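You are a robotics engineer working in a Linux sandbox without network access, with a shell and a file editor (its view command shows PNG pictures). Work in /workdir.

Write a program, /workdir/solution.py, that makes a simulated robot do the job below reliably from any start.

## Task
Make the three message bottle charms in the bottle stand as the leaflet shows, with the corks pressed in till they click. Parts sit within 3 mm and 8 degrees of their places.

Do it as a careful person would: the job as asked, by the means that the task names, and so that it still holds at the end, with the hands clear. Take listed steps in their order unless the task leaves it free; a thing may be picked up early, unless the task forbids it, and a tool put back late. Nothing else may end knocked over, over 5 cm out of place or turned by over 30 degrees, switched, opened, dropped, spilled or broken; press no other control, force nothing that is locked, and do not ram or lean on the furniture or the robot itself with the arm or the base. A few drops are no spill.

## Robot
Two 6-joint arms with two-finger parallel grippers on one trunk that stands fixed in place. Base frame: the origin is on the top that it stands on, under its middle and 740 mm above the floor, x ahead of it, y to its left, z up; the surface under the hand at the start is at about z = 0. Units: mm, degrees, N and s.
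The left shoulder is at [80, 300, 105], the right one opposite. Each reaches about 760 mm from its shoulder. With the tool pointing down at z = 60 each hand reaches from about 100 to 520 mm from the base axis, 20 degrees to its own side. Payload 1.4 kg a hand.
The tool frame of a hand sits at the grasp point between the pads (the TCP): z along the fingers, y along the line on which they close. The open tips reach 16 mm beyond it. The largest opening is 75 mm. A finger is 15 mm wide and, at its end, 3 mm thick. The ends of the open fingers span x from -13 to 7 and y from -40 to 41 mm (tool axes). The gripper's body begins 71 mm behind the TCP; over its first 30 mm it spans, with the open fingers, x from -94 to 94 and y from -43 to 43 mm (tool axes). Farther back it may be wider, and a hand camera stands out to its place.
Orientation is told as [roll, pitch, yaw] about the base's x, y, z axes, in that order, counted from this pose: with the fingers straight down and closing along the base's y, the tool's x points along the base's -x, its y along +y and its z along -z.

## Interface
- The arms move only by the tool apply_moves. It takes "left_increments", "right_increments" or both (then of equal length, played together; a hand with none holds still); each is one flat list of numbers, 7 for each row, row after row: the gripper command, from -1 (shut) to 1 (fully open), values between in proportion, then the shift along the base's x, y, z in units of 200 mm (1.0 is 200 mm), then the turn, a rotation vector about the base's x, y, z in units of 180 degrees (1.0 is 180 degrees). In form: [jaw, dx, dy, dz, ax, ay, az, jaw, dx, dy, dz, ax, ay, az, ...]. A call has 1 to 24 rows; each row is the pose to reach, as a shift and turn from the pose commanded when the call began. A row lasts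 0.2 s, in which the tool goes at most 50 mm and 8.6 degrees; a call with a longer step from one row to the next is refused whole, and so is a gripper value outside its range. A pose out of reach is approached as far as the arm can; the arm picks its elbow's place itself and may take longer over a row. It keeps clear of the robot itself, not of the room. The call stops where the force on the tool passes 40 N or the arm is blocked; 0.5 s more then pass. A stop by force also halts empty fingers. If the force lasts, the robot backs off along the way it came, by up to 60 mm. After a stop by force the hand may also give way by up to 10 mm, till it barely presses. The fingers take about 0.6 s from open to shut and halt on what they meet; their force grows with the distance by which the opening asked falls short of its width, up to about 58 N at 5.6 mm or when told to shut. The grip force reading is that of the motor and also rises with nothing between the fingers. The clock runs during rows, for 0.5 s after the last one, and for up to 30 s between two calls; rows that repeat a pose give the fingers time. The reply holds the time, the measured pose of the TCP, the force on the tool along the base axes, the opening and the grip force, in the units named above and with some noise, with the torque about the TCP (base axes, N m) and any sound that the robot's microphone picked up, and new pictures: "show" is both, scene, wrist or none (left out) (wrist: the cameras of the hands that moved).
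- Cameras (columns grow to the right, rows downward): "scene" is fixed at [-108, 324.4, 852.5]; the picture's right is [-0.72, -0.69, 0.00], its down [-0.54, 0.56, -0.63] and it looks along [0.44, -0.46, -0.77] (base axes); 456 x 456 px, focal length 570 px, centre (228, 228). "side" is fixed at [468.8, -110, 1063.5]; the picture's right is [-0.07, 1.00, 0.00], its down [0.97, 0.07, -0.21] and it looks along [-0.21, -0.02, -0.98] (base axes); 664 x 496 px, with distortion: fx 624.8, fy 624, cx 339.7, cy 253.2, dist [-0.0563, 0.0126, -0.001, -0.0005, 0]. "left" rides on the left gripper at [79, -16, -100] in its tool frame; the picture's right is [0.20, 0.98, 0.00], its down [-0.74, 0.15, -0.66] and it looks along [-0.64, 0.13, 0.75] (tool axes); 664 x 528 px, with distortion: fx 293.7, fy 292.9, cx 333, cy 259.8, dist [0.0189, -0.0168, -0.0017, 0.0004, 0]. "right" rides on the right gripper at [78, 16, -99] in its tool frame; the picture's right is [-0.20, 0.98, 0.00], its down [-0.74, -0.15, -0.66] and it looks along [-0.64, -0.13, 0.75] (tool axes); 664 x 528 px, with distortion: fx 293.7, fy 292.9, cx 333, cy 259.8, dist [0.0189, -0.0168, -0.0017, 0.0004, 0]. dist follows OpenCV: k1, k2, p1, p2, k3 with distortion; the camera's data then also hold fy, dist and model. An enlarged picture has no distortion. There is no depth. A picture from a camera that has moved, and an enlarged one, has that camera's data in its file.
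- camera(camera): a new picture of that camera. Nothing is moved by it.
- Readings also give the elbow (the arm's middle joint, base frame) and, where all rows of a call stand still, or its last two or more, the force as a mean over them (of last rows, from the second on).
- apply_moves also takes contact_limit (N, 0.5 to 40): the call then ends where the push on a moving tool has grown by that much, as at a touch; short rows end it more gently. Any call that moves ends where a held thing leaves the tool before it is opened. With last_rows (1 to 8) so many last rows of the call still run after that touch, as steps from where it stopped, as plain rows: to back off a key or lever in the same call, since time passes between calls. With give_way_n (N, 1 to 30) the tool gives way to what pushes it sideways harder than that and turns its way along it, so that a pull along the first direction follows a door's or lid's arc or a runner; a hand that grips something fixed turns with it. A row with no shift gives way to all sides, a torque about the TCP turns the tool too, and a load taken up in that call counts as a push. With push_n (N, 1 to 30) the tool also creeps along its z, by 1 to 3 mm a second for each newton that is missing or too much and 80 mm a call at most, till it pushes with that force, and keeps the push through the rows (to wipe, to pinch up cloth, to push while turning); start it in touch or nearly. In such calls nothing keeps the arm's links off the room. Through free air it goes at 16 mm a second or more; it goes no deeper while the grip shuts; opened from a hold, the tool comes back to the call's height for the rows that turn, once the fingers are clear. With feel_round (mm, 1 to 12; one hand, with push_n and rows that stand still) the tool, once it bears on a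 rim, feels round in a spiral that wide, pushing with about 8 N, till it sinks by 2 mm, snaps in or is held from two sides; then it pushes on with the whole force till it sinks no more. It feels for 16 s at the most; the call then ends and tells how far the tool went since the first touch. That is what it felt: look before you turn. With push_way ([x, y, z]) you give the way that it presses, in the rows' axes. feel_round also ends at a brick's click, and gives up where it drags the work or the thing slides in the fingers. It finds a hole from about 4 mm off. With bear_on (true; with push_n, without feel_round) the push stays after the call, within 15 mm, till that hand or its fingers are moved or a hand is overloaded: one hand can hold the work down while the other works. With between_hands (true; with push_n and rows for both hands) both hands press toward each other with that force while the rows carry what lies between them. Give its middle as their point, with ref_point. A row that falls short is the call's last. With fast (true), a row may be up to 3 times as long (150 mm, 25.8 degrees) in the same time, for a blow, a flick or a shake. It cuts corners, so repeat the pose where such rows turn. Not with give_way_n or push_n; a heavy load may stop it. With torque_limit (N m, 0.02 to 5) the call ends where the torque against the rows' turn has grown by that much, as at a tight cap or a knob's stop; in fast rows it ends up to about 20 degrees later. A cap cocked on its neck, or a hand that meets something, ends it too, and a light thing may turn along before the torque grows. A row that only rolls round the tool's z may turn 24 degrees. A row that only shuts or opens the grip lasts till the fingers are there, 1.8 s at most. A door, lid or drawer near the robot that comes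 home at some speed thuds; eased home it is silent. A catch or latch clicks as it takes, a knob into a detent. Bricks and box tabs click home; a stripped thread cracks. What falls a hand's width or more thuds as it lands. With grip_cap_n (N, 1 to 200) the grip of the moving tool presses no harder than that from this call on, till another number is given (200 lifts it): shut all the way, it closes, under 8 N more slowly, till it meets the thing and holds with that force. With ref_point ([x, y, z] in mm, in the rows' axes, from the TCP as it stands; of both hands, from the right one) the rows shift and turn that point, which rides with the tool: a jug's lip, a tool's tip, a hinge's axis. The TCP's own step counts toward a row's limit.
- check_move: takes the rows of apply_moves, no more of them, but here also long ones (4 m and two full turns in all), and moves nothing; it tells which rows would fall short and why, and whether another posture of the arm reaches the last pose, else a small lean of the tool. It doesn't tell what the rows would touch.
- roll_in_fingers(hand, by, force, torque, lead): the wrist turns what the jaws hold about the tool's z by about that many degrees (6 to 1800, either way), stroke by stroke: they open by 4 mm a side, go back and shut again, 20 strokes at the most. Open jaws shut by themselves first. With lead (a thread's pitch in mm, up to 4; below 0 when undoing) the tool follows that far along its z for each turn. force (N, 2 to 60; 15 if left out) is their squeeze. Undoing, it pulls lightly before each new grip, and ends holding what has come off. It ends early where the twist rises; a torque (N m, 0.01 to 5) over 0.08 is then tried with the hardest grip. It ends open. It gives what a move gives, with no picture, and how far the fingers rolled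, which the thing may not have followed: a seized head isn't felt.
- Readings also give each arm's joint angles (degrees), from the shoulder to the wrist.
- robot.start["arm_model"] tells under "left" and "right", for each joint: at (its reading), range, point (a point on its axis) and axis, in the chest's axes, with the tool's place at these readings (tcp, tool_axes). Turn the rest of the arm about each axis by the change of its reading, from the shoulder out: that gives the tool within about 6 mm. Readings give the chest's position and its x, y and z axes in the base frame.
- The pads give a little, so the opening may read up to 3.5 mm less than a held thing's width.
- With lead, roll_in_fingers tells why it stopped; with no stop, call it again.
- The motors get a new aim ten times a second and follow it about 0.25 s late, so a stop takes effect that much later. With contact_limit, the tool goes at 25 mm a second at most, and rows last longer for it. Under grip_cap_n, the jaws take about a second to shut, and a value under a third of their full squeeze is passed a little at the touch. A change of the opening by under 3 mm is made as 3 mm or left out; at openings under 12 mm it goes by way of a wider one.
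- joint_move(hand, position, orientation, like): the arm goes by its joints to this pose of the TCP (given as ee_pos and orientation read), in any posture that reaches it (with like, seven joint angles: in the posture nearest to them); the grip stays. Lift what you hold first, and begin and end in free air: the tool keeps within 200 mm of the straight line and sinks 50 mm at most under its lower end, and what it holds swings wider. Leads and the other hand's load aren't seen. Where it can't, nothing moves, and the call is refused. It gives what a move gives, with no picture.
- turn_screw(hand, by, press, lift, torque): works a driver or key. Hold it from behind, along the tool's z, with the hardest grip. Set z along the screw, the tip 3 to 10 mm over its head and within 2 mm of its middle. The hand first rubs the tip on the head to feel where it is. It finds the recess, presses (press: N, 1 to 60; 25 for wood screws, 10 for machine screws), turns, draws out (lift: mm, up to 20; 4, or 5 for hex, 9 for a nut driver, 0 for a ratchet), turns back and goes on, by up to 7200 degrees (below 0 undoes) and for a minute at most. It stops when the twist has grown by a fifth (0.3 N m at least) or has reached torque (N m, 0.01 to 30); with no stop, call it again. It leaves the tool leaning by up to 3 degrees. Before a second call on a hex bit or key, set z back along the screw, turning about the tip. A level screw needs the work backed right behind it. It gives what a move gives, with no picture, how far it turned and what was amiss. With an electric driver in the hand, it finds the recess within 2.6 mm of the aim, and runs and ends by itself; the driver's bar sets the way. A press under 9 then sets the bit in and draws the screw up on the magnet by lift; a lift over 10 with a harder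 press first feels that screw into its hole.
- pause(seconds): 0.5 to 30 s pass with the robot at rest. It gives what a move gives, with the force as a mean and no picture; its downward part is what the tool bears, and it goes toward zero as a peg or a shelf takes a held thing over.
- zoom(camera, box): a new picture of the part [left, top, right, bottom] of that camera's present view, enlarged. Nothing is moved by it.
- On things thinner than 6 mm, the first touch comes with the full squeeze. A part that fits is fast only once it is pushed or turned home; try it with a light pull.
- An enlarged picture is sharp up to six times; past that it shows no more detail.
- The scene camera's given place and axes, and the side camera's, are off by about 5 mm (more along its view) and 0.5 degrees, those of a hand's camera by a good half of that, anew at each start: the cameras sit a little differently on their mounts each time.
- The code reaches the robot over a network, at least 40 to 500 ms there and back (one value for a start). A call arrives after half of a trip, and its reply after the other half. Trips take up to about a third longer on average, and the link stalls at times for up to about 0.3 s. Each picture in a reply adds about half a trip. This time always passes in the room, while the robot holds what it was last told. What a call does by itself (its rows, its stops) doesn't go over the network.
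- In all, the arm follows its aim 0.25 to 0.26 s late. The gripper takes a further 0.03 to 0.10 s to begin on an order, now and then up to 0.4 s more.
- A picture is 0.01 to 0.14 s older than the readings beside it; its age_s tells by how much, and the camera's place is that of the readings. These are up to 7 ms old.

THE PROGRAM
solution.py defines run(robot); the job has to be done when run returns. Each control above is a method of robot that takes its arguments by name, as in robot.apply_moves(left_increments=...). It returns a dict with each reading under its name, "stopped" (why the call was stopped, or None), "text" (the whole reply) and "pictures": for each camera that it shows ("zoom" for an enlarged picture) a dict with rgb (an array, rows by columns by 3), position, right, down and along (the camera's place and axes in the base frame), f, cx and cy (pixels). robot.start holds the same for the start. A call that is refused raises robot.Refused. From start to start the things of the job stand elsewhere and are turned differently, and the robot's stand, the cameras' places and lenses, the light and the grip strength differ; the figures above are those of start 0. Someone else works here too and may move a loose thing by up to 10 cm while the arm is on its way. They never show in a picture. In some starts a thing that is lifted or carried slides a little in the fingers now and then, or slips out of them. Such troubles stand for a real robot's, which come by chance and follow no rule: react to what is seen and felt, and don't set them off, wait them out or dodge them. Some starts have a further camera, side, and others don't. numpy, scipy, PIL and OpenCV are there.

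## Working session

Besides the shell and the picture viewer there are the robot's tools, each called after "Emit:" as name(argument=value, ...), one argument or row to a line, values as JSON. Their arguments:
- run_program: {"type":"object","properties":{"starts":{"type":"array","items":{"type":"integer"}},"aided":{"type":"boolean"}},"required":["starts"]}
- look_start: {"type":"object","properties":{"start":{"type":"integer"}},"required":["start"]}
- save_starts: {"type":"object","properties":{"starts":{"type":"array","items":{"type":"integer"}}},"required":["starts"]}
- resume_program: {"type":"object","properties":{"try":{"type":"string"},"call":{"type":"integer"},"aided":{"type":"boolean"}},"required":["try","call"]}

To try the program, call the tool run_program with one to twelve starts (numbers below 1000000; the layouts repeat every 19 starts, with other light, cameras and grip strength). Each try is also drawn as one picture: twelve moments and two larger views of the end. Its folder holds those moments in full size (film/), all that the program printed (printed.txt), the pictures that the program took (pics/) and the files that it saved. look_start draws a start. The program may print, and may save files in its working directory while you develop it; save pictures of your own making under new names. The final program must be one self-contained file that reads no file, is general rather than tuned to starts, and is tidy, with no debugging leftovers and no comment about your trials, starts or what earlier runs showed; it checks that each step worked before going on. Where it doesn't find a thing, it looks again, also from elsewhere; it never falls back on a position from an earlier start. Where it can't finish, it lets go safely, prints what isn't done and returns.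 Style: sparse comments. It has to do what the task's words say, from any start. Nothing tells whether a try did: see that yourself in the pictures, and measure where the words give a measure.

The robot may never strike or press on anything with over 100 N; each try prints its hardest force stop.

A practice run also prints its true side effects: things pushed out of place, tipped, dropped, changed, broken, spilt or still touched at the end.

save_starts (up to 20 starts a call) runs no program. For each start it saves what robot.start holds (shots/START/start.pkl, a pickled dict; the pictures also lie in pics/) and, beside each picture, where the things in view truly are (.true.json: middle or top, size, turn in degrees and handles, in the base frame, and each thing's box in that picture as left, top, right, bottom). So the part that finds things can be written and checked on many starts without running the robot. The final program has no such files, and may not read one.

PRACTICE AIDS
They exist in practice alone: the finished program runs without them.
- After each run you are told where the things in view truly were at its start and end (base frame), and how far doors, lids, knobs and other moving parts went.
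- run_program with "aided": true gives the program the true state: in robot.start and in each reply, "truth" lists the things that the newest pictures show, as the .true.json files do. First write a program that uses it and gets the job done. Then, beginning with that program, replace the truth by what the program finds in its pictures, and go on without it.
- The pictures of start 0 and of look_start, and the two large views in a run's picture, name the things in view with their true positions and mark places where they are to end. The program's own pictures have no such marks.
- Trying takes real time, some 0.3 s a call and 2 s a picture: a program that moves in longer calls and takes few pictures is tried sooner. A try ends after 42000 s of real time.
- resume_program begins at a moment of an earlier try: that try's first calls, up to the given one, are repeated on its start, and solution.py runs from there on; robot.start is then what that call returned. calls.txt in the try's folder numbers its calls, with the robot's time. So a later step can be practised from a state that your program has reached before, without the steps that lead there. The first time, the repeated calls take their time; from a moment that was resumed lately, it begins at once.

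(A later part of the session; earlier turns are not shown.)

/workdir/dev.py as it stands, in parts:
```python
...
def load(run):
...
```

```bash
cd /workdir; cat src/d_parts.py
```

```text
# ---------------------------------------------------------------- parts

# Colours as (log red/green, log green/blue), with the felt taken as neutral.
CHROMA = {"pink": (0.46, -0.11), "yellow": (0.18, 0.95), "teal": (-0.8, 0.01), "blue": (-0.37, -0.5),
          "green": (-0.52, 0.58), "red": (1.08, 0.12), "purple": (0.4, -0.6)}
PEARLS, SCROLLS = ("pink", "yellow", "teal"), ("blue", "green", "red")
WOOD = np.array([0.175, 0.32])

# Convex solids of revolution as (z, radius) pairs; z points to the end that belongs on top.
TUBE, BORE, COLLAR = ((-29, 8.3), (-27.5, 9.75), (24, 9.75)), ((-26, 7.5), (24, 7.5)), ((24, 10), (29, 10))
HEAD, SHANK = ((-6, 9.75), (5, 9.75), (6, 8.8)), ((-14, 6.2), (-12, 7.25), (-6, 7.25))
EYELET, EYELET_Z, EYELET_RADIUS = ((6, 1.5), (8, 3.6), (11, 3.6), (13.2, 1.5)), 9.5, 3.0
ROLL, BAND = ((-15, 5.5), (-14.5, 6), (14.5, 6), (15, 5.5)), ((-7, 6.15), (7, 6.15))
BALL = tuple((6.5 * math.sin(a), 6.5 * math.cos(a)) for a in np.linspace(-1.5, 1.5, 17))
SOLIDS = {"bottle": [TUBE, COLLAR], "cork": [HEAD, SHANK, EYELET], "scroll": [ROLL], "pearl": [BALL]}

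# Edges to look for: (sort, solid or circle, solids that hide it, spacing, weights of own colour, of light, of any contrast).
EDGES = {
    "bottle": [("outline", BORE, [COLLAR], 3.0, (1.2, 0, 0.15)), ("outline", TUBE, [COLLAR], 4.0, (0.4, 0, 0.8)),
               ("outline", COLLAR, [BORE], 1.5, (0, 0, 1.0)), ("band", (24, 10, -1), [], 1.5, (-0.5, 0, 0.8)),
               ("face", (29, 10.05, 1), [], 1.5, (0, 2.0, 0.3)), ("face", (29, 8.5, 1), [], 1.5, (0, -2.0, 0.3))],
    "cork": [("outline", HEAD, [SHANK], 1.2, (1.2, 0, 0.25)), ("outline", SHANK, [HEAD], 1.2, (1.2, 0, 0.25))],
    "scroll": [("sides", BAND, [], 1.0, (1.5, 0, 0)), ("band", (-7, 6.15, -1), [], 1.0, (1.5, 0, 0)),
               ("band", (7, 6.15, 1), [], 1.0, (1.5, 0, 0)), ("outline", ROLL, [BAND], 1.5, (0, 0, 0.8))],
    "pearl": [("outline", BALL, [], 1.0, (1.2, 0, 0.2))],
}


def shades(rgb):
    """Light, colour along the line from felt to wood, and colour across it."""
    r, g, b = np.moveaxis(np.log(np.maximum(rgb, 0) + 4), -1, 0)
    return np.stack([b, g - b, r - g - (g - b) * WOOD[0] / WOOD[1]], axis=-1).astype(np.float32)


def ramp(x, zero, one):
    return np.clip((x - zero) / (one - zero), 0, 1)


def likeness(shade, name):
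    """How much each pixel has of a material's or a colour's look, from 0 to 1."""
    along, across = shade[..., 1], shade[..., 2]
    if name == "cork":
        return ramp(across + 0.12 * np.minimum(along, 0.45), 0.055, 0.11) * ramp(along, 0.1, 0.35) * ramp(across, 0.25, 0.17)
    if name == "bottle":
        return ramp(across, 0.02, -0.07) * ramp(across, -0.2, -0.13) + ramp(across, 0.45, 0.25) * ramp(across, 0.1, 0.17)
    if name == "brass":
        return ramp(across, -0.02, -0.12) * ramp(along, 0.35, 0.55)
    seen = np.stack([across + along * WOOD[0] / WOOD[1], along], axis=-1)
    want = np.array(CHROMA[name])
    share = seen @ want / (want @ want)
    astray = norm(seen - share[..., None] * want) / norm(want)
    return (ramp(share, *((0.42, 0.75) if name == "yellow" else (0.2, 0.65))) * ramp(astray, 0.45, 0.25)
            * ramp(share, 2.0, 1.6) * (ramp(across, -0.08, -0.18) if name == "yellow" else 1))


class Patch(View):
    """The part of a view round a point, looked at squarely and at a set number of pixels per mm."""

    def __init__(self, view, point, half, scale):
        away = norm(point - view.eye)
        n = int(half * scale)
        R = Rotation.align_vectors([point - view.eye], [view.T[:3, 2]])[0].as_matrix() @ view.T[:3, :3]
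        self.T, self.scale, self.f = pose(R, view.eye), scale, away * scale
        self.c, self.size = np.array([n, n], float), np.array([2 * n + 1] * 2)
        self.grain = away / view.f
        H = np.array([[view.f, 0, view.c[0]], [0, view.f, view.c[1]], [0, 0, 1]]) @ view.T[:3, :3].T @ R
        H = H @ np.array([[1, 0, -n], [0, 1, -n], [0, 0, self.f]])
        shrink = 0.4 / (self.grain * scale)
        rgb = cv2.GaussianBlur(view.rgb, (0, 0), shrink) if shrink > 0.6 else view.rgb
        flags = dict(dsize=tuple(self.size.tolist()), flags=cv2.INTER_LINEAR | cv2.WARP_INVERSE_MAP)
        self.rgb = cv2.warpPerspective(rgb, H, borderMode=cv2.BORDER_REPLICATE, **flags)
        self.free = cv2.warpPerspective(view.free, H, **flags)
        self.gains = view.gains

    def shade(self, blur):
        rgb = cv2.GaussianBlur(self.rgb, (0, 0), blur * self.scale)
        shade = shades(rgb * self.gains)
        shade[..., 2] *= ramp(rgb.max(-1), 253, 243)
        return shade

    def layers(self, name, blur):
        shade = self.shade(blur)
        return np.dstack([shade, shade[..., 2] / -0.05 if name == "bottle" else likeness(shade, name)]).astype(np.float32)


@functools.lru_cache(None)
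def rings(solid, step=7.5):
    return np.vstack([bearing(np.arange(0, 360, step)) * r + EZ * z for z, r in solid])


def silhouette(view, T, solid):
    """The corners of a solid's outline, in its own frame and in the picture."""
    own = rings(solid)
    uv = view.pixels(move(T, own))
    order = cv2.convexHull(uv.astype(np.float32), returnPoints=False)[:, 0]
    return own[order], uv[order]


def region(patch, T, solids, grow=0.0):
    """Mask of some solids, grown by some mm."""
    mask = np.zeros(patch.size[::-1], np.uint8)
    for solid in solids:
        cv2.fillConvexPoly(mask, np.round(silhouette(patch, T, solid)[1] * 16).astype(np.int32), 1, cv2.LINE_8, 4)
    n = 2 * int(abs(grow) * patch.scale + 0.5) + 1
    return (cv2.dilate if grow > 0 else cv2.erode)(mask, cv2.getStructuringElement(cv2.MORPH_ELLIPSE, (n, n))) > 0


def edge_points(patch, T, sort, shape, spacing):
    """Points on one edge in the part's frame and in the picture, with their outward normals there."""
    if sort in ("outline", "sides"):
        own, uv = (np.vstack([a, a[:1]]) for a in silhouette(patch, T, shape))
        run = np.r_[0, np.cumsum(norm(np.diff(uv, axis=0)))]
        at = np.linspace(0, run[-1], int(run[-1] / patch.scale / spacing), endpoint=False) + 0.01
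        k = np.searchsorted(run, at) - 1
        if sort == "sides":
            at, k = (a[own[k, 2] != own[k + 1, 2]] for a in (at, k))
        t = ((at - run[k]) / (run[k + 1] - run[k]))[:, None]
        n = unit(uv[k + 1] - uv[k])[:, ::-1] * (1, -1)
        return own[k] * (1 - t) + own[k + 1] * t, uv[k] * (1 - t) + uv[k + 1] * t, n
    z, r, up = shape
    out = bearing(np.arange(0, 360, math.degrees(spacing / r)))
    sight = unit(move(inv(T), patch.eye) - out * r - EZ * z)
    out = out[(sight * out).sum(1) > 0.15 if sort == "band" else sight[:, 2] * up > 0.25]
    own, away = out * r + EZ * z, out if sort == "face" else EZ * up
    return (own, *image_normals(patch, move(T, own), np.cross(EZ, out) @ T[:3, :3].T, away @ T[:3, :3].T))


def part_edges(patch, T, kind, shaded=False):
    """All edges of a kind of part: own points, pixels, normals and weights."""
    rows = []
    for sort, shape, covers, spacing, weights in EDGES[kind]:
        own, uv, n = edge_points(patch, T, sort, shape, spacing)
        if shaded and weights[1]:
            weights = (0, 0, 1.0)
        keep = np.ones(len(uv), bool)
        for cover in covers:
            corners = silhouette(patch, T, cover)[1]
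            sides = unit(np.roll(corners, -1, axis=0) - corners)[:, ::-1] * (1, -1)
            keep &= (uv @ sides.T - (corners * sides).sum(1)).max(1) > 0.3 * patch.scale
        rows.append(np.hstack([own, uv, n, np.broadcast_to(weights, own.shape)])[keep])
    return np.split(np.vstack(rows), [3, 5, 7], axis=1)


def edge_strength(layers, uv, n, weights, width):
    """How well the picture steps as expected at uv, which may have a further axis of places to try."""
    step = sample(layers, uv - n[:, None] * width) - sample(layers, uv + n[:, None] * width)
    contrast = np.sqrt((step[..., 0] / 0.3) ** 2 + (step[..., 1] / 0.13) ** 2 + (step[..., 2] / 0.12) ** 2)
    own, light, any_ = weights.T[..., None]
    return own * np.tanh(step[..., 3] / 1.5) * 1.6 + light * step[..., 0] + any_ * 1.5 * np.tanh(contrast / 1.5)


def along_axis(axis, like=np.eye(3)):
    """The frame like a given one whose z is the axis."""
    return Rotation.align_vectors([axis], [like[:, 2]])[0].as_matrix() @ like


def spread(mm, degrees):
    return np.diag(np.square(np.r_[np.broadcast_to(mm, 3), np.broadcast_to(degrees, 3)]).astype(float))


def shifted(T, six):
    return pose(rot(six[3:]) @ T[:3, :3], T[:3, 3] + six[:3])


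class Part:
    """A loose part with its pose T, and that pose's covariance P."""

    def __init__(self, kind, colour, T, P=None):
        self.kind, self.colour, self.T = kind, colour, T
        self.P = spread(2, 5) if P is None else P
        self.score, self.home, self.view, self.shaded = 0.0, None, None, False

    def __str__(self):
        return f"{self.colour} {self.kind}" if self.colour else self.kind

    @property
    def place(self):
        return self.T[:3, 3]

    @property
    def axis(self):
        return self.T[:3, 2]

    @property
    def radius(self):
        return max(r for _, r in SOLIDS[self.kind][0])

    @property
    def reach(self):
        return max(math.hypot(*pair) for solid in SOLIDS[self.kind] for pair in solid)

    @property
    def look(self):
        return self.colour or self.kind

    def points(self):
        """Points on the surface, in the part's own frame."""
        return np.vstack([rings(solid[::len(solid) // 5 + 1], 30) for solid in SOLIDS[self.kind]] + [rings(((0, self.radius),), 30)])

    def depth(self, axis):
        """How far the part reaches below its middle with its axis so."""
        return max(r * norm(axis[:2]) - z * axis[2] for solid in SOLIDS[self.kind] for z, r in solid)

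    def distance(self, pts):
        own = move(inv(self.T), pts)
        if self.kind == "pearl":
            return norm(own) - self.radius
        d = np.array([[norm(own[..., :2]) - max(r for _, r in solid), np.maximum(solid[0][0] - own[..., 2], own[..., 2] - solid[-1][0])]
                      for solid in SOLIDS[self.kind]])
        return (np.hypot(*np.maximum(d, 0).swapaxes(0, 1)) + np.minimum(d.max(1), 0)).min(0)

    def slide(self, view, poses, reach):
        """Slides the part's edges over a view, for each of some poses; gives the best scores and places."""
        middle = np.mean([T[:3, 3] for T in poses], axis=0)
        patch = Patch(view, middle, self.reach + reach + max(norm(T[:3, 3] - middle) for T in poses) + 8, 2.5)
        layers, scores, places = patch.layers(self.look, 0.6), [], []
        offsets = grid(*[np.arange(-int(reach), int(reach) + 0.5)] * 2)
        offsets = offsets[norm(offsets) <= reach + 0.5]
        for T in poses:
            _, uv, n, weights = part_edges(patch, T, self.kind, self.shaded)
            keep = slice(None, None, len(uv) // 80 + 1)
            tried = uv[keep, None] + offsets * patch.scale
            seen = patch.sees(tried)
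            score = (np.tanh(edge_strength(layers, tried, n[keep], weights[keep], patch.scale)) * seen).sum(0)
            score = score / (0.7 * seen.sum(0) + 0.3 * len(seen) + 1e-6)
            scores.append(score.max())
            places.append(T[:3, 3] + patch.T[:3, :2] @ offsets[score.argmax()] * norm(T[:3, 3] - view.eye) / norm(middle - view.eye))
        return np.array(scores), np.array(places)

    def fit(self, view, prior, P, start=None):
        """Fits the edges closely; gives the share that matched, the pose and its covariance."""
        start = prior if start is None else start
        patch = Patch(view, start[:3, 3], self.reach + 9, 7.0)
        x = np.r_[start[:3, 3] - prior[:3, 3], rotvec(start[:3, :3] @ prior[:3, :3].T), 0.0]
        information = np.linalg.inv(np.block([[P, np.zeros((6, 1))], [np.zeros((1, 6)), 0.06 ** 2]]))
        finest, share, H = max(0.28, 1.3 * patch.grain), 0.0, information
        for reach, width in ((1.8, max(0.6, finest)), (1.0, max(0.45, finest)), (0.6, finest)):
            layers = patch.layers(self.look, 0.55 * width)
            steps = np.linspace(-1, 1, 15) * (reach + width / 2)
            for _ in range(3):
                T = shifted(prior, x[:6])
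                own, uv, n, weights = part_edges(patch, T, self.kind, self.shaded)
                line = uv[:, None] + n[:, None] * steps[:, None] * patch.scale
                seen = patch.sees(line).all(1)
                if seen.sum() < 12:
                    return 0.0, prior, P
                strength = sum(edge_strength(layers, line + d * n[:, None, ::-1] * (1, -1), n, weights, width * patch.scale)
                               for d in (-2.5, 0, 2.5)) / 3
                r, height = peak(strength * (1 - 0.3 * (steps / steps[-1]) ** 2), steps)
                r, trust = r - x[6], ramp(height, 0.15, 0.6) * seen
                J = slope(lambda d: (patch.pixels(move(shifted(T, d), own)) * n).sum(1) / patch.scale, np.zeros(6))[1]
                J = np.column_stack([J, np.ones(len(J))])
                w = trust / (1 + (r / (0.3 * reach)) ** 2) / (0.2 + patch.grain) ** 2
                H = J.T @ (J * w[:, None]) + information
                x = x + np.linalg.solve(H, J.T @ (w * r) - information @ x)
                if not norm(prior[:3, 3] + x[:3] - start[:3, 3]) < 30:
                    return 0.0, prior, P
                share = (trust * (np.abs(r) < 0.2 + 0.6 * patch.grain)).sum() / (0.8 * seen.sum() + 0.2 * len(seen))
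        return share, shifted(prior, x[:6]), np.linalg.inv(H)[:6, :6]

    def colouring(self, view, T):
        """How much of the part's face has its colour, and how mottled it is."""
        patch = Patch(view, T[:3, 3], self.reach + 4, 3.0)
        near_end = ((7, 6), (15, 6)) if (view.eye - T[:3, 3]) @ T[:3, 2] > 0 else ((-15, 6), (-7, 6))
        shown, hiding = {"bottle": ([BORE], [COLLAR]), "cork": ([HEAD, SHANK], []),
                         "scroll": ([BAND], [near_end]), "pearl": ([BALL], [])}[self.kind]
        inside = region(patch, T, shown, -1.5 if self.kind == "cork" else -0.8) & ~region(patch, T, hiding, 0.5) & (patch.free > 0)
        if inside.sum() < 40:
            return 0.0, 0.0
        mottle = np.abs(patch.shade(0.4)[..., 0] - patch.shade(1.2)[..., 0])
        return likeness(patch.shade(0.5), self.look)[inside].mean(), np.median(mottle[inside])

    def marks(self, view, T):
        """From -1 to 1: whether a cork's eyelet or a bottle's collar shows where it should."""
        patch = Patch(view, T[:3, 3], self.reach + 5, 4.0)
        eye = move(inv(T), view.eye)
        if self.kind == "bottle":
            side, shade = 10 * bearing(heading(eye) + np.arange(-60, 61, 8.0)), patch.shade(0.3)
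            uv = [patch.pixels(move(T, np.vstack([side + EZ * (z + d) for d in (-1.3, 0, 1.3)]))) for z in (26.5, 20)]
            if min(patch.sees(a).mean() for a in uv) < 0.3:
                return 0.0
            if unit(eye)[2] > 0.8:
                return 1.0
            collar, glass = (np.median(sample(shade, a)[patch.sees(a)], axis=0) for a in uv)
            return ramp(collar[0] - glass[0], -0.1, 0.25) + ramp(abs(collar[1] - 0.13), 0.15, 0.06) - 1
        if self.kind != "cork":
            return 0.0
        brass = patch.layers("brass", 0.2)[..., 3] * patch.free
        due = region(patch, T, [EYELET], 0.7) & (patch.free > 0)
        if eye[2] < 0:
            due &= ~region(patch, T, [HEAD], -0.7)
        found, astray, area = (a.sum() / patch.scale ** 2 for a in (brass[due], brass[~due], due))
        return (min(found, 6) - min(astray, 6) - np.clip(0.25 * (area - 22) - found, 0, 6)) / 6

    def axes(self, across=None):
        """Directions that the axis may have, within a plane if its normal is given."""
        if self.kind == "pearl":
            return EZ[None]
        level, step = (4, 7) if self.kind == "bottle" else (10, 25)
        rows = [EZ[None], -EZ[None], bearing(np.arange(0, 360, level))]
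        for rise in np.radians(np.arange(step, 80, step)):
            ring = bearing(np.linspace(0, 360, int(360 / step * math.cos(rise)), endpoint=False)) * math.cos(rise)
            rows += [ring + EZ * math.sin(rise), ring - EZ * math.sin(rise)]
        axes = np.vstack(rows)
        keep = axes[:, 2] >= (0 if self.kind == "scroll" else -1)
        if across is not None:
            keep[2:] &= np.abs(axes[2:] @ unit(across)) < 0.14
        return axes[keep]

    def locate(self, views, poses, reach, P):
        """The best of some poses, fitted in the last view and then in those before; gives (quality, pose, covariance)."""
        scores, places = self.slide(views[-1], poses, reach)
        tilts = np.array([abs(T[2, 2]) for T in poses])
        tried, best = [], (-9.0, 0.0, poses[0], P)
        for k in np.argsort(0.03 * ((tilts > 0.01) & (tilts < 0.99)) - scores):
            if len(tried) < 5 and all(angle(poses[k][:3, 2], other) > 22 for other in tried) and scores[k] > 0.5 * scores.max():
                tried.append(poses[k][:3, 2])
                T, after, total, quality = pose(poses[k][:3, :3], places[k]), P, 0.0, None
                for view in views[::-1]:
                    start = T if quality is None else pose(T[:3, :3], self.slide(view, [T], 6)[1][0])
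                    share, *fitted = self.fit(view, T, after + spread(0.4, 0.5), start)
                    score = (share + self.slide(view, [fitted[0]], 1)[0][0]) / 2 + 0.1 * self.marks(view, fitted[0])
                    if quality is None or score > 0.35:
                        T, after = fitted
                    quality, total = score if quality is None else quality, total + max(score, 0.3)
                total -= 0.04 * (0.1 < abs(T[2, 2]) < 0.99)
                if total > best[0]:
                    best = (total, quality, T, after)
        return best[1:]

    def plausible(self, view, T, quality):
        colour, mottle = self.colouring(view, T)
        if self.kind == "bottle":
            return quality > 0.6 or (quality > 0.38 and colour > 0.45)
        if self.kind == "cork":
            return quality > 0.45 and colour > 0.45 and mottle > 0.022
        return quality > 0.45 and colour > 0.55

    def eyelet(self, view):
        """A cork's pose with x in the plane of its eyelet, and how clearly that shows."""
        patch = Patch(view, move(self.T, EZ * EYELET_Z), 7, 10.0)
        brass = patch.layers("brass", 0.12)[..., 3]
        around, yaws, scores = np.radians(np.arange(0, 360, 10))[:, None], np.arange(0, 180, 1.5), []
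        for yaw in yaws:
            loop = move(self.T, EZ * EYELET_Z + EYELET_RADIUS * (np.cos(around) * bearing(yaw) + np.sin(around) * EZ))
            drawn = np.zeros(patch.size, np.float32)
            cv2.polylines(drawn, [np.round(patch.pixels(loop) * 16).astype(np.int32)], True, 1.0, 13, cv2.LINE_8, 4)
            scores.append(2 * cv2.matchTemplate(brass, drawn[15:-15, 15:-15], cv2.TM_CCORR).max() / (drawn.sum() + brass.sum()))
        scores = np.array(scores)
        weight = np.maximum(scores - (0.85 * scores.max() + 0.15 * scores.min()), 0)
        return self.T @ pose(turn(EZ, heading(weight @ bearing(2 * yaws)) / 2)), scores.max()


# ---------------------------------------------------------------- spotting parts

def summits(image, least, apart):
    """Row and column of the local maxima, highest first."""
    top = np.argwhere((image >= cv2.dilate(image, np.ones((apart, apart)))) & (image > least))
    kept = []
    for at in top[np.argsort(-image[tuple(top.T)])][:200]:
        if all(norm(at - other) > apart * 0.7 for other in kept):
            kept.append(at)
    return kept[:12]


def cloth_mask(view):
    """Where the floral fabric is in a wide picture."""
    pink = (likeness(shades(view.rgb * view.gains), "pink") > 0.5).astype(np.uint8) * view.free
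    count, labels, stats, centres = cv2.connectedComponentsWithStats(pink)
    per_pixel = (view.eye[2] / view.f) ** 2
    mask = np.isin(labels, [k for k in range(1, count) if stats[k, 4] * per_pixel > 700]).astype(np.uint8)
    return cv2.morphologyEx(mask, cv2.MORPH_CLOSE, cv2.getStructuringElement(cv2.MORPH_ELLIPSE, (13, 13)))


class Cloth:
    """The space that the fabric may fill: what no picture has shown to be free of it."""
    LOW, STEP, SIZE = np.array([100.0, -750.0, 3.0]), 6.0, (100, 210, 13)

    def __init__(self):
        self.cells = self.LOW + self.STEP * grid(*map(np.arange, self.SIZE))
        self.pro, self.con, self.field = np.zeros(len(self.cells)), np.zeros(len(self.cells)), None

    def carve(self, view):
        uv = view.pixels(self.cells)
        k = np.flatnonzero(view.sees(uv) & (unit(self.cells - view.eye)[:, 2] < -0.45))
        j, i = np.round(uv[k]).astype(int).T
        inside = cv2.dilate(cloth_mask(view), np.ones((3, 3)))[i, j]
        self.pro[k] += inside
        self.con[k] += 1 - inside
        self.field = None

    def distance(self, pts):
        if self.field is None:
            filled = np.cumprod((self.pro > 4 * self.con).reshape(self.SIZE), axis=2) > 0
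            self.field = np.full(self.SIZE, 99.0)
            if filled.any():
                self.field = self.STEP * (ndimage.distance_transform_edt(~filled) - ndimage.distance_transform_edt(filled))
                self.field -= np.sign(self.field) * self.STEP / 2
        at = (pts - self.LOW) / self.STEP
        above = np.maximum(at[:, 2] - self.SIZE[2] + 1, 0) * self.STEP
        return ndimage.map_coordinates(self.field, at.T, order=1, mode="nearest") + above


def bars(glass, cloth):
    """For each pixel of a picture from above, how well a lying bottle fits there, and its direction."""
    span, size = np.arange(-36, 37.0, 2), glass.shape[::-1]
    around, yaws, scores = np.dstack([*np.meshgrid(span, span), np.zeros((37, 37))]), np.arange(0, 180, 7.5), []
    glass, maybe = (cv2.resize(image.astype(np.float32), None, fx=0.5, fy=0.5, interpolation=cv2.INTER_AREA)
                    for image in (glass, glass + 0.25 * cloth))
    for yaw in yaws:
        x, y, _ = np.abs(np.moveaxis(around @ turn(EZ, yaw), -1, 0))
        bar, beside = (x < 25) & (y < 7), (x < 36) & (y < 15) & ((x > 28) | (y > 10))
        scores.append(cv2.filter2D(maybe, -1, np.float32(bar / bar.sum())) - cv2.filter2D(glass, -1, np.float32(beside / beside.sum())))
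    return cv2.resize(np.max(scores, axis=0), size), cv2.resize(yaws[np.argmax(scores, axis=0)], size, interpolation=cv2.INTER_NEAREST)


def spot(view, looks, middle, half):
    """Places round a point of a wide picture that may show a part: (strength, look, point, direction of its length)."""
    low = np.maximum(middle[:2] - half, (90, -860))
    high = np.maximum(np.minimum(middle[:2] + half, (720, 420)), low + 80)
    rgb, valid, pts = view.from_above(low, high, 1.0, 15.0)
    valid &= (norm(pts - view.eye) < 540) & (unit(pts - view.eye)[..., 2] < -0.52)
    shade = shades(rgb * view.gains)
    shade[..., 2] *= ramp(rgb.max(-1), 253, 243)
    cloth = sample(cv2.dilate(cloth_mask(view), np.ones((5, 5))), view.pixels(pts)) > 0
    found = []
    for look in looks:
        own = (likeness(shade, look) * (valid & ~cloth)).astype(np.float32)
        if look == "bottle":
            best, yaws = bars(own, cloth)
            found += [(best[i, j], look, pts[i, j], bearing(yaws[i, j])) for i, j in summits(best * valid, 0.3, 17)]
        else:
            blob = cv2.GaussianBlur(own, (0, 0), 3.5) - 0.5 * cv2.GaussianBlur(own, (0, 0), 12)
            found += [(blob[i, j], look, pts[i, j], None) for i, j in summits(blob, 0.45 if look == "cork" else 0.22, 17)]
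    if "bottle" in looks:
        rgb, valid, pts = view.from_above(low, high, 1.0, 62.0)
        light = np.log(rgb[..., 2] + 4)

        def at(offset):
            return cv2.warpAffine(light, np.c_[np.eye(2), -offset[:2]], light.shape[::-1], borderMode=cv2.BORDER_REPLICATE)

        ring = sum(np.clip(at(9.3 * d) - np.maximum(at(6.3 * d), at(12.3 * d)), -0.1, 0.2) for d in bearing(np.arange(0, 360, 22.5))) / 3.2
        ring *= valid & (norm(pts - view.eye) < 500) & (unit(pts - view.eye)[..., 2] < -0.6)
        found += [(ring[i, j] + 0.2, "bottle", pts[i, j], EZ) for i, j in summits(ring, 0.35, 17)]
    return sorted(found, key=lambda item: -item[0])
```

```bash
cd /workdir; cat src/a_geom.py | head -120; sed -n 1,60p src/c_room.py; grep -n "def \|^class " src/b_view.py src/c_room.py; cp -r src bak/c5a
```

```text
import collections
import functools
import math

import cv2
import numpy as np
from scipy import ndimage
from scipy.spatial.transform import Rotation

EX, EY, EZ = np.eye(3)


class Trouble(Exception):
    """A step did not work out."""


# ---------------------------------------------------------------- geometry

def norm(v):
    return np.linalg.norm(v, axis=-1)


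def unit(v):
    v = np.asarray(v, float)
    return v / np.maximum(norm(v), 1e-12)[..., None]


def turn(axis, degrees):
    """Rotation matrices about one axis, for one angle or many."""
    x, y, z = unit(axis)
    K = np.array([[0, -z, y], [z, 0, -x], [-y, x, 0]])
    a = np.radians(degrees)[..., None, None]
    return np.eye(3) + np.sin(a) * K + (1 - np.cos(a)) * (K @ K)


def rot(degrees):
    return cv2.Rodrigues(np.radians(np.asarray(degrees, float)))[0]


def rotvec(R):
    return Rotation.from_matrix(R).as_rotvec(degrees=True)


def pose(R=None, p=(0, 0, 0)):
    R, p = np.eye(3) if R is None else R, np.asarray(p, float)
    T = np.zeros(np.broadcast_shapes(R.shape[:-2], p.shape[:-1]) + (4, 4))
    T[..., :3, :3], T[..., :3, 3], T[..., 3, 3] = R, p, 1
    return T


def shift(p):
    return pose(None, p)


def nudge(six):
    return pose(rot(six[3:]), six[:3])


def inv(T):
    R = np.swapaxes(T[..., :3, :3], -1, -2)
    return pose(R, -(R @ T[..., :3, 3:])[..., 0])


def move(T, pts):
    pts = np.asarray(pts, float)
    if T.ndim == 2:
        return pts @ T[:3, :3].T + T[:3, 3]
    return pts @ np.swapaxes(T[:, :3, :3], 1, 2) + T[:, None, :3, 3]


def gap(A, B):
    """Distance and angle between two poses."""
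    return norm(A[:3, 3] - B[:3, 3]), norm(rotvec(A[:3, :3].T @ B[:3, :3]))


def blend(A, B, t):
    return pose(rot(t * rotvec(B[:3, :3] @ A[:3, :3].T)) @ A[:3, :3], A[:3, 3] + t * (B[:3, 3] - A[:3, 3]))


def flat(x, y, yaw, z=0.0):
    return pose(turn(EZ, yaw), (x, y, z))


def wrap(a, period=360.0):
    return (a + period / 2) % period - period / 2


def heading(v):
    return np.degrees(np.arctan2(v[..., 1], v[..., 0]))


def bearing(degrees):
    a = np.radians(degrees)
    return np.stack([np.cos(a), np.sin(a), 0 * a], axis=-1)


def angle(a, b):
    return np.degrees(np.arccos(np.clip((unit(a) * unit(b)).sum(-1), -1, 1)))


def grid(*axes):
    return np.stack(np.meshgrid(*axes, indexing="ij"), axis=-1).reshape(-1, len(axes)).astype(float)


def slope(f, x, h=1e-3):
    """Value and Jacobian of f at x."""
    y = f(x)
    return y, np.array([(f(x + d) - y) / h for d in np.eye(len(x)) * h]).T


# ---------------------------------------------------------------- kinematics

# The arm with all joints at zero, from the foot of its first axis.
AXES = np.array([EZ, EY, EY, EY, -EZ, EX])
PIVOTS = np.array([[0, 0, 0], [20, 0, 105], [20, 0, 369], [265, 0, 429], [339, 0, 429], [339, 0, 429.0]])
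TOOL = pose(np.array([-EZ, EY, EX]).T, (505.3, 0, 385))
CENTRES = np.array([[0, 0, 60], [20, 0, 237], [150, 0, 420], [330, 0, 460], [360, 0, 429], [440, 0, 425.0]])
MASSES = np.array([0, 1.4, 1.0, 0.45, 0.4, 0.7])
LOW = np.array([-140, -86, -86, -87, -86, -117.0])
HIGH = np.array([140, 116, 83, 87, 86, 117.0])


# ---------------------------------------------------------------- boards and stand

# In their own frames x runs along the rows of holes. A rack is (y, half length, half width, top, holes, radius).
BOARD, FELT, FELT_Z = (120, 130, 8), (115, 125), 8.45
STAND_TOP, STAND_FLOOR, HOLES = 22.0, 12.0, (-56, 0, 56)
RACKS = {
    "bottle board": [(60, 84, 25, 20, HOLES, 10.9), (-50, 84, 25, 18, HOLES, 8.0)],
    "scroll board": [(60, 100, 20, 18, (-75, -25, 25, 75), 6.9)],
    "stand": [(0, 84, 25, STAND_TOP, HOLES, 10.5)],
}
BRIGHTER, LESS_BLUE = np.array([1.0, 0, 0]), np.array([1.0, 0, -1])


def fixture_edges(name, eye):
    """Points on a fixture's edges, their directions, outward normals and the outward change of colour."""
    rows = []

    def box(y, a, b, z, change, wanted=lambda n, facing: True):
        for n, half, length in ((EX, a, b), (-EX, a, b), (EY, b, a), (-EY, b, a)):
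            middle, along = n * half + (0, y, z), np.cross(EZ, n)
            if wanted(n, unit(eye - middle) @ n):
                t = np.arange(2.5 - length, length - 2, 4.0)[:, None]
                rows.append((middle + t * along, along, n, change))

    for y, a, b, top, holes, radius in RACKS[name]:
        box(y, a - 0.15, b - 0.12, top, -BRIGHTER)
        n = bearing(np.arange(0, 360, 22.5))
        rows += [(n * radius + (x, y, top), np.cross(EZ, n), n, BRIGHTER) for x in holes]
    if name == "stand":
        box(0, 84, 25, 6, -BRIGHTER, lambda n, facing: facing > 0.25)
        box(0, 84, 30, 6, BRIGHTER, lambda n, facing: n[1] and -0.15 < facing < 0)
    else:
        box(0, *FELT, FELT_Z, LESS_BLUE)
    return [np.concatenate([np.broadcast_to(row[k], row[0].shape) for row in rows]) for k in range(4)]


def fixture_boxes(name):
    """Solid boxes standing on the table, as (y, half length, half width, top)."""
    return [rack[:4] for rack in RACKS[name]] + [(0, 84, 30, 6) if name == "stand" else (0, *BOARD)]


def match_edges(view, name, place, reach, T):
    """Pairs the fixture's edges with steps of colour up to reach pixels away."""
    own, along, out, change = fixture_edges(name, move(inv(place), T[:3, 3]))
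    pts = move(place, own)
    uv, n = image_normals(view, pts, along @ place[:3, :3].T, out @ place[:3, :3].T, T)
    steps = np.arange(-reach - 1.5, reach + 1.6, 0.5)
    line = uv[:, None] + n[:, None] * steps[:, None]
    colour = (sample(view.rgb, line) * change[:, None]).sum(-1)
    rise = (colour[:, 4:] - colour[:, :-4]) * view.sees(line[:, 2:-2])
    offset, height = peak(rise * (1 - 0.3 * (steps[2:-2] / (reach + 1)) ** 2), steps[2:-2])
    shown = view.sees(uv) & (norm(pts - T[:3, 3]) < 520) & (unit(pts - T[:3, 3])[:, 2] < -0.25)
    found = shown & (height > 0.045 * sample(view.rgb[..., 0], uv).clip(70))
    return own[found], n[found], (uv + n * offset[:, None])[found], int(shown.sum())


def felt_score(view, name, place, cameras):
    """For each camera pose, how well the outline of a board's felt agrees with the picture."""
src/b_view.py:5:class View:
src/b_view.py:8:    def __init__(self, pic):
src/b_view.py:26:    def eye(self):
src/b_view.py:29:    def pixels(self, pts, T=None):
src/b_view.py:33:    def rays(self, uv):
src/b_view.py:37:    def on_plane(self, uv, z):
src/b_view.py:41:    def sees(self, uv, margin=2):
src/b_view.py:46:    def hide(self, pts, grow=0.0):
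src/b_view.py:55:    def from_above(self, low, high, step, z):
src/b_view.py:65:def sample(image, uv):
src/b_view.py:75:def blueness(rgb):
src/b_view.py:79:def peak(rows, steps):
src/b_view.py:89:def image_normals(view, pts, along, out, T=None):
src/c_room.py:16:def fixture_edges(name, eye):
src/c_room.py:20:    def box(y, a, b, z, change, wanted=lambda n, facing: True):
src/c_room.py:39:def fixture_boxes(name):
src/c_room.py:44:def match_edges(view, name, place, reach, T):
src/c_room.py:59:def felt_score(view, name, place, cameras):
src/c_room.py:68:def best_places(layers, kernels, pts, yaws, count):
src/c_room.py:84:def guess_places(view, name, taken):
src/c_room.py:101:        def holes(yaw):
src/c_room.py:110:    def pattern(yaw):
src/c_room.py:121:def find_leaflet(views, places):
src/c_room.py:135:    def edge(yaw):
src/c_room.py:156:def joint_error(errors, torque, lash):
src/c_room.py:162:class Estimate:
src/c_room.py:165:    def __init__(self):
src/c_room.py:173:    def __getitem__(self, name):
src/c_room.py:176:    def place(self, name):
src/c_room.py:179:    def places(self):
src/c_room.py:182:    def loosen(self, name, mm, degrees):
src/c_room.py:186:    def age(self, hand, travel):
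src/c_room.py:194:    def sensitivity(self, hand, camera, x):
src/c_room.py:199:        def change(errors):
src/c_room.py:205:    def rows(self, view, hand, name, x, T, A, own):
src/c_room.py:213:    def doubt(self, view, hand, camera, names):
src/c_room.py:223:    def fit(self, view, hand, camera, names, prior, P, reach, x):
src/c_room.py:244:    def aimed(self, view, hand, camera, names):
src/c_room.py:254:    def update(self, view, hand, camera):
src/c_room.py:274:    def find(self, view, hand, camera, name):
```

```bash
cd /workdir; sed -n 145,296p src/c_room.py; sed -n 120,179p src/a_geom.py; cat dev.py | head -60
```

```text
    ("offset", [0] * 6, [0.7, 1.0, 1.0, 2.5, 2.0, 2.0]),
    ("sag", [0, 0.045, 0.05, 0.25, 0.42, 0], [0, 0.02, 0.04, 0.1, 0.15, 0]),
    ("play", [-0.08, 0, 0, 0.15, 0.09, 0.11], [0.025, 0, 0, 0.06, 0.04, 0.05]),
    ("foot", [3, 0, -1, 0, -0.8, 0], [9, 6, 5, 0.4, 0.7, 0]),
    ("mount", [0] * 6, [2.2, 2.2, 2.2, 0.35, 0.35, 0.35]),
    ("drift", [0] * 6, [0.3, 0.3, 0.3, 0.06, 0.06, 0.06]),
]
ERROR = {name: slice(6 * k, 6 * k + 6) for k, (name, _, _) in enumerate(ARM_ERRORS)}
ERROR_MEAN, ERROR_SPREAD = (np.concatenate([row[k] for row in ARM_ERRORS]).astype(float) for k in (1, 2))


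def joint_error(errors, torque, lash):
    bearing_on = np.tanh(torque / 0.05)
    bearing_on[..., 0] = lash
    return errors[ERROR["offset"]] + errors[ERROR["sag"]] * torque + errors[ERROR["play"]] * bearing_on


class Estimate:
    """One Kalman filter over both arms' errors and the places of the fixtures."""

    def __init__(self):
        n = len(ERROR_MEAN)
        self.index = {"left": np.arange(n), "right": np.arange(n, 2 * n)}
        self.index.update({name: 2 * n + 3 * k + np.arange(3) for k, name in enumerate(RACKS)})
        self.x = np.concatenate([ERROR_MEAN, ERROR_MEAN, np.zeros(3 * len(RACKS))])
        self.P = np.diag(np.concatenate([ERROR_SPREAD, ERROR_SPREAD, np.ones(3 * len(RACKS))]) ** 2)
        self.known = set()

    def __getitem__(self, name):
        return self.x[self.index[name]]

    def place(self, name):
        return flat(*self[name])

    def places(self):
        return {name: self.place(name) for name in RACKS if name in self.known}

    def loosen(self, name, mm, degrees):
        k = self.index[name]
        self.P[k, k] += np.square([mm, mm, degrees])

    def age(self, hand, travel):
        """The part of an arm's error that the model misses fades as the joints move."""
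        k, keep = self.index[hand][ERROR["drift"]], math.exp(-0.02 - travel / 40)
        self.x[k] *= keep
        self.P[k] *= keep
        self.P[:, k] *= keep
        self.P[k, k] += (1 - keep ** 2) * ERROR_SPREAD[ERROR["drift"]] ** 2

    def sensitivity(self, hand, camera, x):
        """The camera's pose, and how it shifts and turns with each of the arm's errors."""
        T = camera(x[self.index[hand]])
        back = inv(T)

        def change(errors):
            D = back @ camera(errors)
            return np.r_[D[:3, 3], rotvec(D[:3, :3])]

        return T, slope(change, x[self.index[hand]])[1]

    def rows(self, view, hand, name, x, T, A, own):
        """Pixels of a fixture's points, and their Jacobian over the whole state."""
        at = x[self.index[name]]
        uv, J = slope(lambda d: view.pixels(move(flat(*(at + d[6:])), own), T @ nudge(d[:6])).ravel(), np.zeros(9))
        rows = np.zeros((len(uv), len(x)))
        rows[:, self.index[hand]], rows[:, self.index[name]] = J[:, :6] @ A, J[:, 6:]
        return uv.reshape(-1, 2), rows.reshape(len(own), 2, -1)

    def doubt(self, view, hand, camera, names):
        """Largest spread, in pixels, of where the fixtures are expected."""
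        T, A = self.sensitivity(hand, camera, self.x)
        spread = [0.0]
        for name in names:
            own = grid([-80, 0, 80], [0] if name == "stand" else [-100, 0, 100], [15])
            uv, rows = self.rows(view, hand, name, self.x, T, A, own)
            spread += [math.sqrt(np.trace(r @ self.P @ r.T)) for r in rows[view.sees(uv)]]
        return max(spread)

    def fit(self, view, hand, camera, names, prior, P, reach, x):
        """Fits fixtures' edges from x on; gives the state, its covariance and each one's (points matched, number in view)."""
        tally = {}
        for reach in [r for r in (14, 10, 7, 4.5, 3) if r <= reach] + [2, 2]:
            T, A = self.sensitivity(hand, camera, x)
            H, g = np.zeros_like(P), np.zeros_like(x)
            scale = reach / 3.5 if reach > 2 else 0.45
            for name in names:
                own, n, seen, shown = match_edges(view, name, flat(*x[self.index[name]]), reach, T)
                tally[name] = (own[:0], shown)
                if len(own) >= 8:
                    uv, rows = self.rows(view, hand, name, x, T, A, own)
                    r, rows = ((uv - seen) * n).sum(1), np.einsum("ij,ijk->ik", n, rows)
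                    tally[name] = (own[np.abs(r) < 0.8], shown)
                    w = 1 / (1 + (r / scale) ** 2) / (2 * scale) ** 2
                    H += rows.T @ (rows * w[:, None])
                    g += rows.T @ (w * (rows @ (x - prior) - r))
            after = np.linalg.solve(np.eye(len(x)) + P @ H, P)
            x = prior + after @ g
        return x, (after + after.T) / 2, tally

    def aimed(self, view, hand, camera, names):
        """The state with the camera's direction searched coarsely, for an arm that is little known yet."""
        arm = self.index[hand]
        T, A = self.sensitivity(hand, camera, self.x)
        turns = grid(np.arange(-7, 7.1, 1.0), np.arange(-7, 7.1, 1.0), np.arange(-4, 4.1, 2.0))
        scores = sum(felt_score(view, name, self.place(name), [T @ pose(rot(t)) for t in turns]) for name in names)
        C = self.P[:, arm] @ A.T
        want = np.r_[0, 0, 0, turns[np.argmax(scores)]]
        return self.x + C @ np.linalg.solve(A @ C[arm] + np.diag([1, 1, 1, 0.01, 0.01, 0.01]), want)

    def update(self, view, hand, camera):
        """Takes in a wide picture; gives the fixtures that matched and those that are not where they were."""
        names, lost, share = list(self.places()), [], {}
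        while names:
            doubt = self.doubt(view, hand, camera, names)
            boards = [name for name in names if name != "stand"]
            start = self.aimed(view, hand, camera, boards) if doubt > 7 and boards else self.x
            x, P, tally = self.fit(view, hand, camera, names, self.x, self.P, 3 + 3 * doubt, start)
            share = {name: len(good) / shown for name, (good, shown) in tally.items() if shown > 70}
            worst = min(share, key=share.get, default=None)
            if worst is None or share[worst] > 0.3:
                if share:
                    self.x, self.P = x, P
                break
            names.remove(worst)
            del share[worst]
            lost.append(worst)
        view.T = camera(self[hand])
        return list(share), lost

    def find(self, view, hand, camera, name):
        """Looks for a fixture anywhere in a wide picture."""
        taken = {other: place for other, place in self.places().items() if other != name}
        k, best = self.index[name], (0.0, None, None)
        for guess in guess_places(view, name, taken):
            prior, P = self.x.copy(), self.P.copy()
            prior[k], P[k], P[:, k] = guess, 0, 0
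            P[k, k] = np.square([30, 30, 10])
            x = prior
            for _ in range(2):
                x, after, tally = self.fit(view, hand, camera, [name], prior, P, 4.5 if name == "stand" else 14, x)
            good, shown = tally[name]
            whole = shown > 220
            if name == "stand":
                whole = all((norm(good - (hole, 0, STAND_TOP)) < 12).sum() >= 7 for hole in HOLES)
            if whole and len(good) / max(shown, 1) > best[0]:
                best = (len(good) / shown, x, after)
        if best[0] < (0.4 if name == "stand" else 0.6):
            return False
        _, self.x, self.P = best
        self.known.add(name)
        view.T = camera(self[hand])
        return True
HIGH = np.array([140, 116, 83, 87, 86, 117.0])
DOWN = np.diag([-1.0, 1.0, -1.0])


def links(q):
    q = np.asarray(q, float)
    T, out = np.eye(4), []
    for k, (axis, point) in enumerate(zip(AXES, PIVOTS)):
        R = turn(axis, q[..., k])
        T = T @ pose(R, point - R @ point)
        out.append(T)
    return out


def fk(q):
    return links(q)[-1] @ TOOL


def ik(T):
    """Joint angles for tool poses, limits unchecked; NaN where out of reach."""
    x, z = T[..., :3, 0], T[..., :3, 2]
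    w = T[..., :3, 3] - 166.3 * z - 44 * x
    q1 = heading(w)
    out, side = bearing(q1), bearing(q1 + 90)
    q5 = -np.arcsin(np.clip((z * side).sum(-1), -1, 1))
    pitch = np.arctan2(-z[..., 2], (z * out).sum(-1))
    r, h = (w * out).sum(-1) - 74 * np.cos(pitch) - 20, w[..., 2] + 74 * np.sin(pitch) - 105
    upper, fore, d = 264.0, math.hypot(245, 60), np.hypot(r, h)
    d = np.where((d > 110) & (d < upper + fore - 0.5), d, np.nan)
    q2 = np.arctan2(r, h) - np.arccos((upper ** 2 + d ** 2 - fore ** 2) / (2 * upper * d))
    q23 = np.arctan2(upper * np.cos(q2) - h, r - upper * np.sin(q2)) + math.atan2(60, 245)
    under = -np.sin(pitch)[..., None] * out - np.cos(pitch)[..., None] * EZ
    q6 = np.arctan2((np.cross(under, x) * z).sum(-1), (under * x).sum(-1))
    return np.degrees(np.stack([np.radians(q1), q2, q23 - q2, pitch - q23, q5, q6], axis=-1))


def slack(q):
    """Degrees left to the nearest joint limit."""
    return np.nan_to_num(np.minimum(q - LOW, HIGH - q).min(-1), nan=-99.0)


def loads(q):
    """Torque of the arm's weight on each joint, in N m."""
    frames = links(q)
    moment, mass, out = 0.0, 0.0, []
    for T, axis, point, centre, m in reversed(list(zip(frames, AXES, PIVOTS, CENTRES, MASSES))):
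        moment, mass = moment + m * (T[..., :3, :3] @ centre + T[..., :3, 3]), mass + m
        lever = moment - mass * (T[..., :3, :3] @ point + T[..., :3, 3])
        out.append((np.cross(lever, -9.81e-3 * EZ) * (T[..., :3, :3] @ axis)).sum(-1))
    return np.stack(out[::-1], axis=-1)


def read_pose(reply, hand):
    R = Rotation.from_euler("xyz", reply[hand + "_orientation"], degrees=True).as_matrix()
    return pose(R @ DOWN, reply[hand + "_ee_pos"])


def tool_frame(yaw, lean=0.0, side=0.0):
    """Tool axes; a positive lean lowers the camera's side of the hand."""
    return turn(EZ, yaw) @ turn(EX, side) @ turn(EY, np.negative(lean)) @ DOWN
# loads the library part of the program and a run's saved views
import pickle,glob,json,os,sys,time
import numpy as np,cv2
from mont import mont
for f in sorted(glob.glob('/workdir/src/[a-w]_*.py')): exec(compile(open(f).read(),f,'exec'))
np.set_printoptions(precision=2,suppress=True,linewidth=200)
def load(run):
    V=pickle.load(open(f'/workdir/runs/{run}/views.pkl','rb'))
    files=[f for f in sorted(glob.glob(f'/workdir/runs/{run}/pics/*.png')) if not os.path.basename(f).startswith('000')]
    if not glob.glob(f'/workdir/runs/{run}/pics/000*'): files=files[1:]
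    for k,d in enumerate(V):
        d['file']=files[d.get('k',k)]
    if 'gains' not in V[0]:
        for hand in ('left','right'):
            g=tint(V,hand)
            for d in V:
                if d['hand']==hand: d['gains']=g
    return V
def tint(V,hand):
    out=[]
    for d in V:
        if d['hand']==hand and d['tag']=='wide' and len(out)<1000:
            v=view_of(d)
            for n,P in d['places'].items():
                if n!='stand':
                    uv=v.pixels(move(P,grid(np.arange(-100,100,10),[-110,-90,0,10,110],[8]))); c=sample(v.rgb,uv)[v.sees(uv)]
                    out+=list(c[:,1:2]/c)
    return np.median(out,0)
def draw(v,part,T,size=200,half=None):
    half=half or part.reach+6
    p=Patch(v,T[:3,3],half,size/2/half); im=bgr(p); im=np.clip(im*(130/max(np.median(im),40)),0,255).astype(np.uint8)
    own,uv,n,w=part_edges(p,T,part.kind)
    for a in uv: cv2.circle(im,tuple(np.round(a*8).astype(int).tolist()),5,(0,0,255),-1,cv2.LINE_AA,3)
    return im[:size,:size].copy()
def label(im,*lines):
    for k,l in enumerate(lines): cv2.putText(im,l,(2,12+13*k),0,.42,(0,0,0),3); cv2.putText(im,l,(2,12+13*k),0,.42,(255,255,255),1)
    return im
def view_of(d):
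    rgb=cv2.imread(d['file'])[...,::-1]
    v=View(dict(d['pic'],rgb=rgb)); v.T=d['T']; v.gains=np.float32(d.get('gains',(1,1,1)))
    for s in fingers(d['opening'])+BODY: v.hide(move(v.T@inv(d['lens']),s),1)
    return v
def bgr(v): return np.clip(v.rgb[...,::-1],0,255).astype(np.uint8).copy()
def hull(im,v,pts,col,sc=1):
    uv=(v.pixels(pts)+0.5)*sc-0.5
    cv2.polylines(im,[cv2.convexHull(np.round(uv*8).astype(np.int32))],True,col,1,cv2.LINE_AA,3)
exec(open('/workdir/src/x_restore.py').read())
```

```bash
cd /workdir; cat t26.py; python3 - <<'E'
import json,glob
for s in range(19):
    T={}
    for f in glob.glob(f'shots/{s}/pics/*.true.json'):
        d=json.load(open(f)); d=d['things'] if isinstance(d,dict) else d
        for t in d: T[(t['name'],tuple(t.get('centre',t.get('middle',[]))))]=t
    print(s,' '.join('%s(%d,%d,%d|%s)'%(n[0:2],*c,t.get('tilt')) for (n,c),t in sorted(T.items()) if 'cork' in n or 'charm bottle' in n or 'stand' in n))
E
```

```text
from dev import *
import re
rows=collections.defaultdict(list)
for run in sorted(sum([glob.glob(f'runs/{a}*') for a in sys.argv[1:]],[])):
    if not os.path.exists(run+'/fits.pkl'): continue
    V=load(os.path.basename(run)); F=pickle.load(open(run+'/fits.pkl','rb')); L=open(run+'/log.txt').read()
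    for i,f in enumerate(F):
        if f['tag'] not in('seen','follow','gauge'): continue
        m=re.search(r' f%d .*err \[(.*?)\]'%i,L)
        if not m: continue
        e=np.array(m.group(1).split(),float)
        if norm(e)>8: continue
        eye=V[f['view']]['T'][:3,3]; d=norm(eye-f['T'][:3,3]); ray=unit(eye-f['T'][:3,3])
        rows[f['kind'],f['tag'],'far' if d>250 else 'near'].append((d,e[2]/ray[2],e@ray))
for k in sorted(rows):
    a=np.array(rows[k]); print(k,len(a),'dist %.0f  depth err %.2f +- %.2f (%.2f%%)  along ray %.2f'%(a[:,0].mean(),np.median(a[:,1]),a[:,1].std(),100*np.median(a[:,1]/a[:,0]),np.median(a[:,2])))
0 ch(331,110,37|0) ch(331,181,37|0) ch(416,93,37|0) co(321,-46,18|90) co(391,-34,18|90) co(410,163,18|90)
1 bo(317,-197,11|0) ch(326,144,37|0) ch(341,29,37|0) ch(451,-36,37|0) co(378,66,18|90) co(404,143,18|90) co(476,215,10|90)
2 ch(326,74,37|0) ch(344,-77,29|0) ch(395,163,37|0) co(316,160,18|90) co(442,5,18|90) co(527,93,10|90)
3 bo(267,-247,11|0) ch(303,-101,37|0) ch(375,143,29|0) ch(406,96,37|0) co(252,-97,18|90) co(323,118,18|90) co(454,86,10|90)
4 bo(317,-197,11|0) ch(294,-38,37|0) ch(313,160,37|0) ch(366,124,37|0) co(347,32,18|90) co(470,87,18|90) co(476,-9,18|90)
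5 ch(240,-113,37|0) ch(349,-51,37|0) ch(396,0,10|90) co(239,119,10|90) co(268,-153,18|90) co(335,2,18|90)
6 bo(217,-197,11|0) ch(231,-76,37|0) ch(265,-27,37|0) ch(387,68,37|0) co(257,140,18|90) co(302,146,18|90) co(350,202,10|90)
7 ch(348,167,37|0) ch(382,68,37|0) ch(405,175,37|0) co(468,203,14|0) co(472,-11,18|90) co(482,84,18|90)
8 bo(317,-197,11|0) ch(353,33,37|0) ch(368,173,37|0) ch(532,105,10|90) co(316,-43,18|90) co(370,-37,18|90) co(478,21,18|90)
9 bo(217,-297,11|0) ch(246,91,37|0) ch(317,-175,29|0) ch(375,-175,29|0) co(238,37,18|90) co(341,-59,18|90) co(345,12,18|90)
10 ch(321,33,37|0) ch(454,-75,22|62) ch(471,-46,10|90) co(263,-139,18|90) co(419,-13,18|90) co(465,-197,10|90)
11 ch(296,-5,37|0) ch(306,77,37|0) ch(383,91,29|0) co(255,-143,18|90) co(368,-151,18|90) co(458,-146,11|139)
12 ch(325,-50,37|0) ch(433,-44,37|0) ch(522,102,10|90) co(355,144,18|90) co(418,179,18|90) co(462,77,18|90)
13 bo(217,-247,11|0) ch(262,120,37|0) ch(382,181,10|89) ch(420,-13,10|90) co(209,125,18|90) co(402,86,10|90) co(466,-57,10|90)
14 ch(349,136,10|90) ch(374,-101,37|0) ch(417,-26,10|90) co(238,-203,10|90) co(340,-233,10|90) co(459,58,10|90)
15 bo(317,-197,11|0) ch(329,154,37|0) ch(339,20,37|0) ch(518,112,10|90) co(345,85,18|90) co(483,138,10|90) co(496,45,10|90)
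16 ch(320,192,29|0) ch(328,-59,37|0) ch(539,150,10|90) co(382,-10,18|90) co(472,77,18|90) co(539,78,10|90)
17 ch(455,70,37|0) ch(456,-15,37|0) ch(500,-47,10|90) co(335,-62,18|90) co(350,33,18|90) co(414,-74,18|90)
18 bo(217,-247,11|0) ch(274,-93,37|0) ch(335,-146,10|90) ch(382,102,10|90) co(205,-96,18|90) co(235,-18,18|90) co(359,55,11|112)
```

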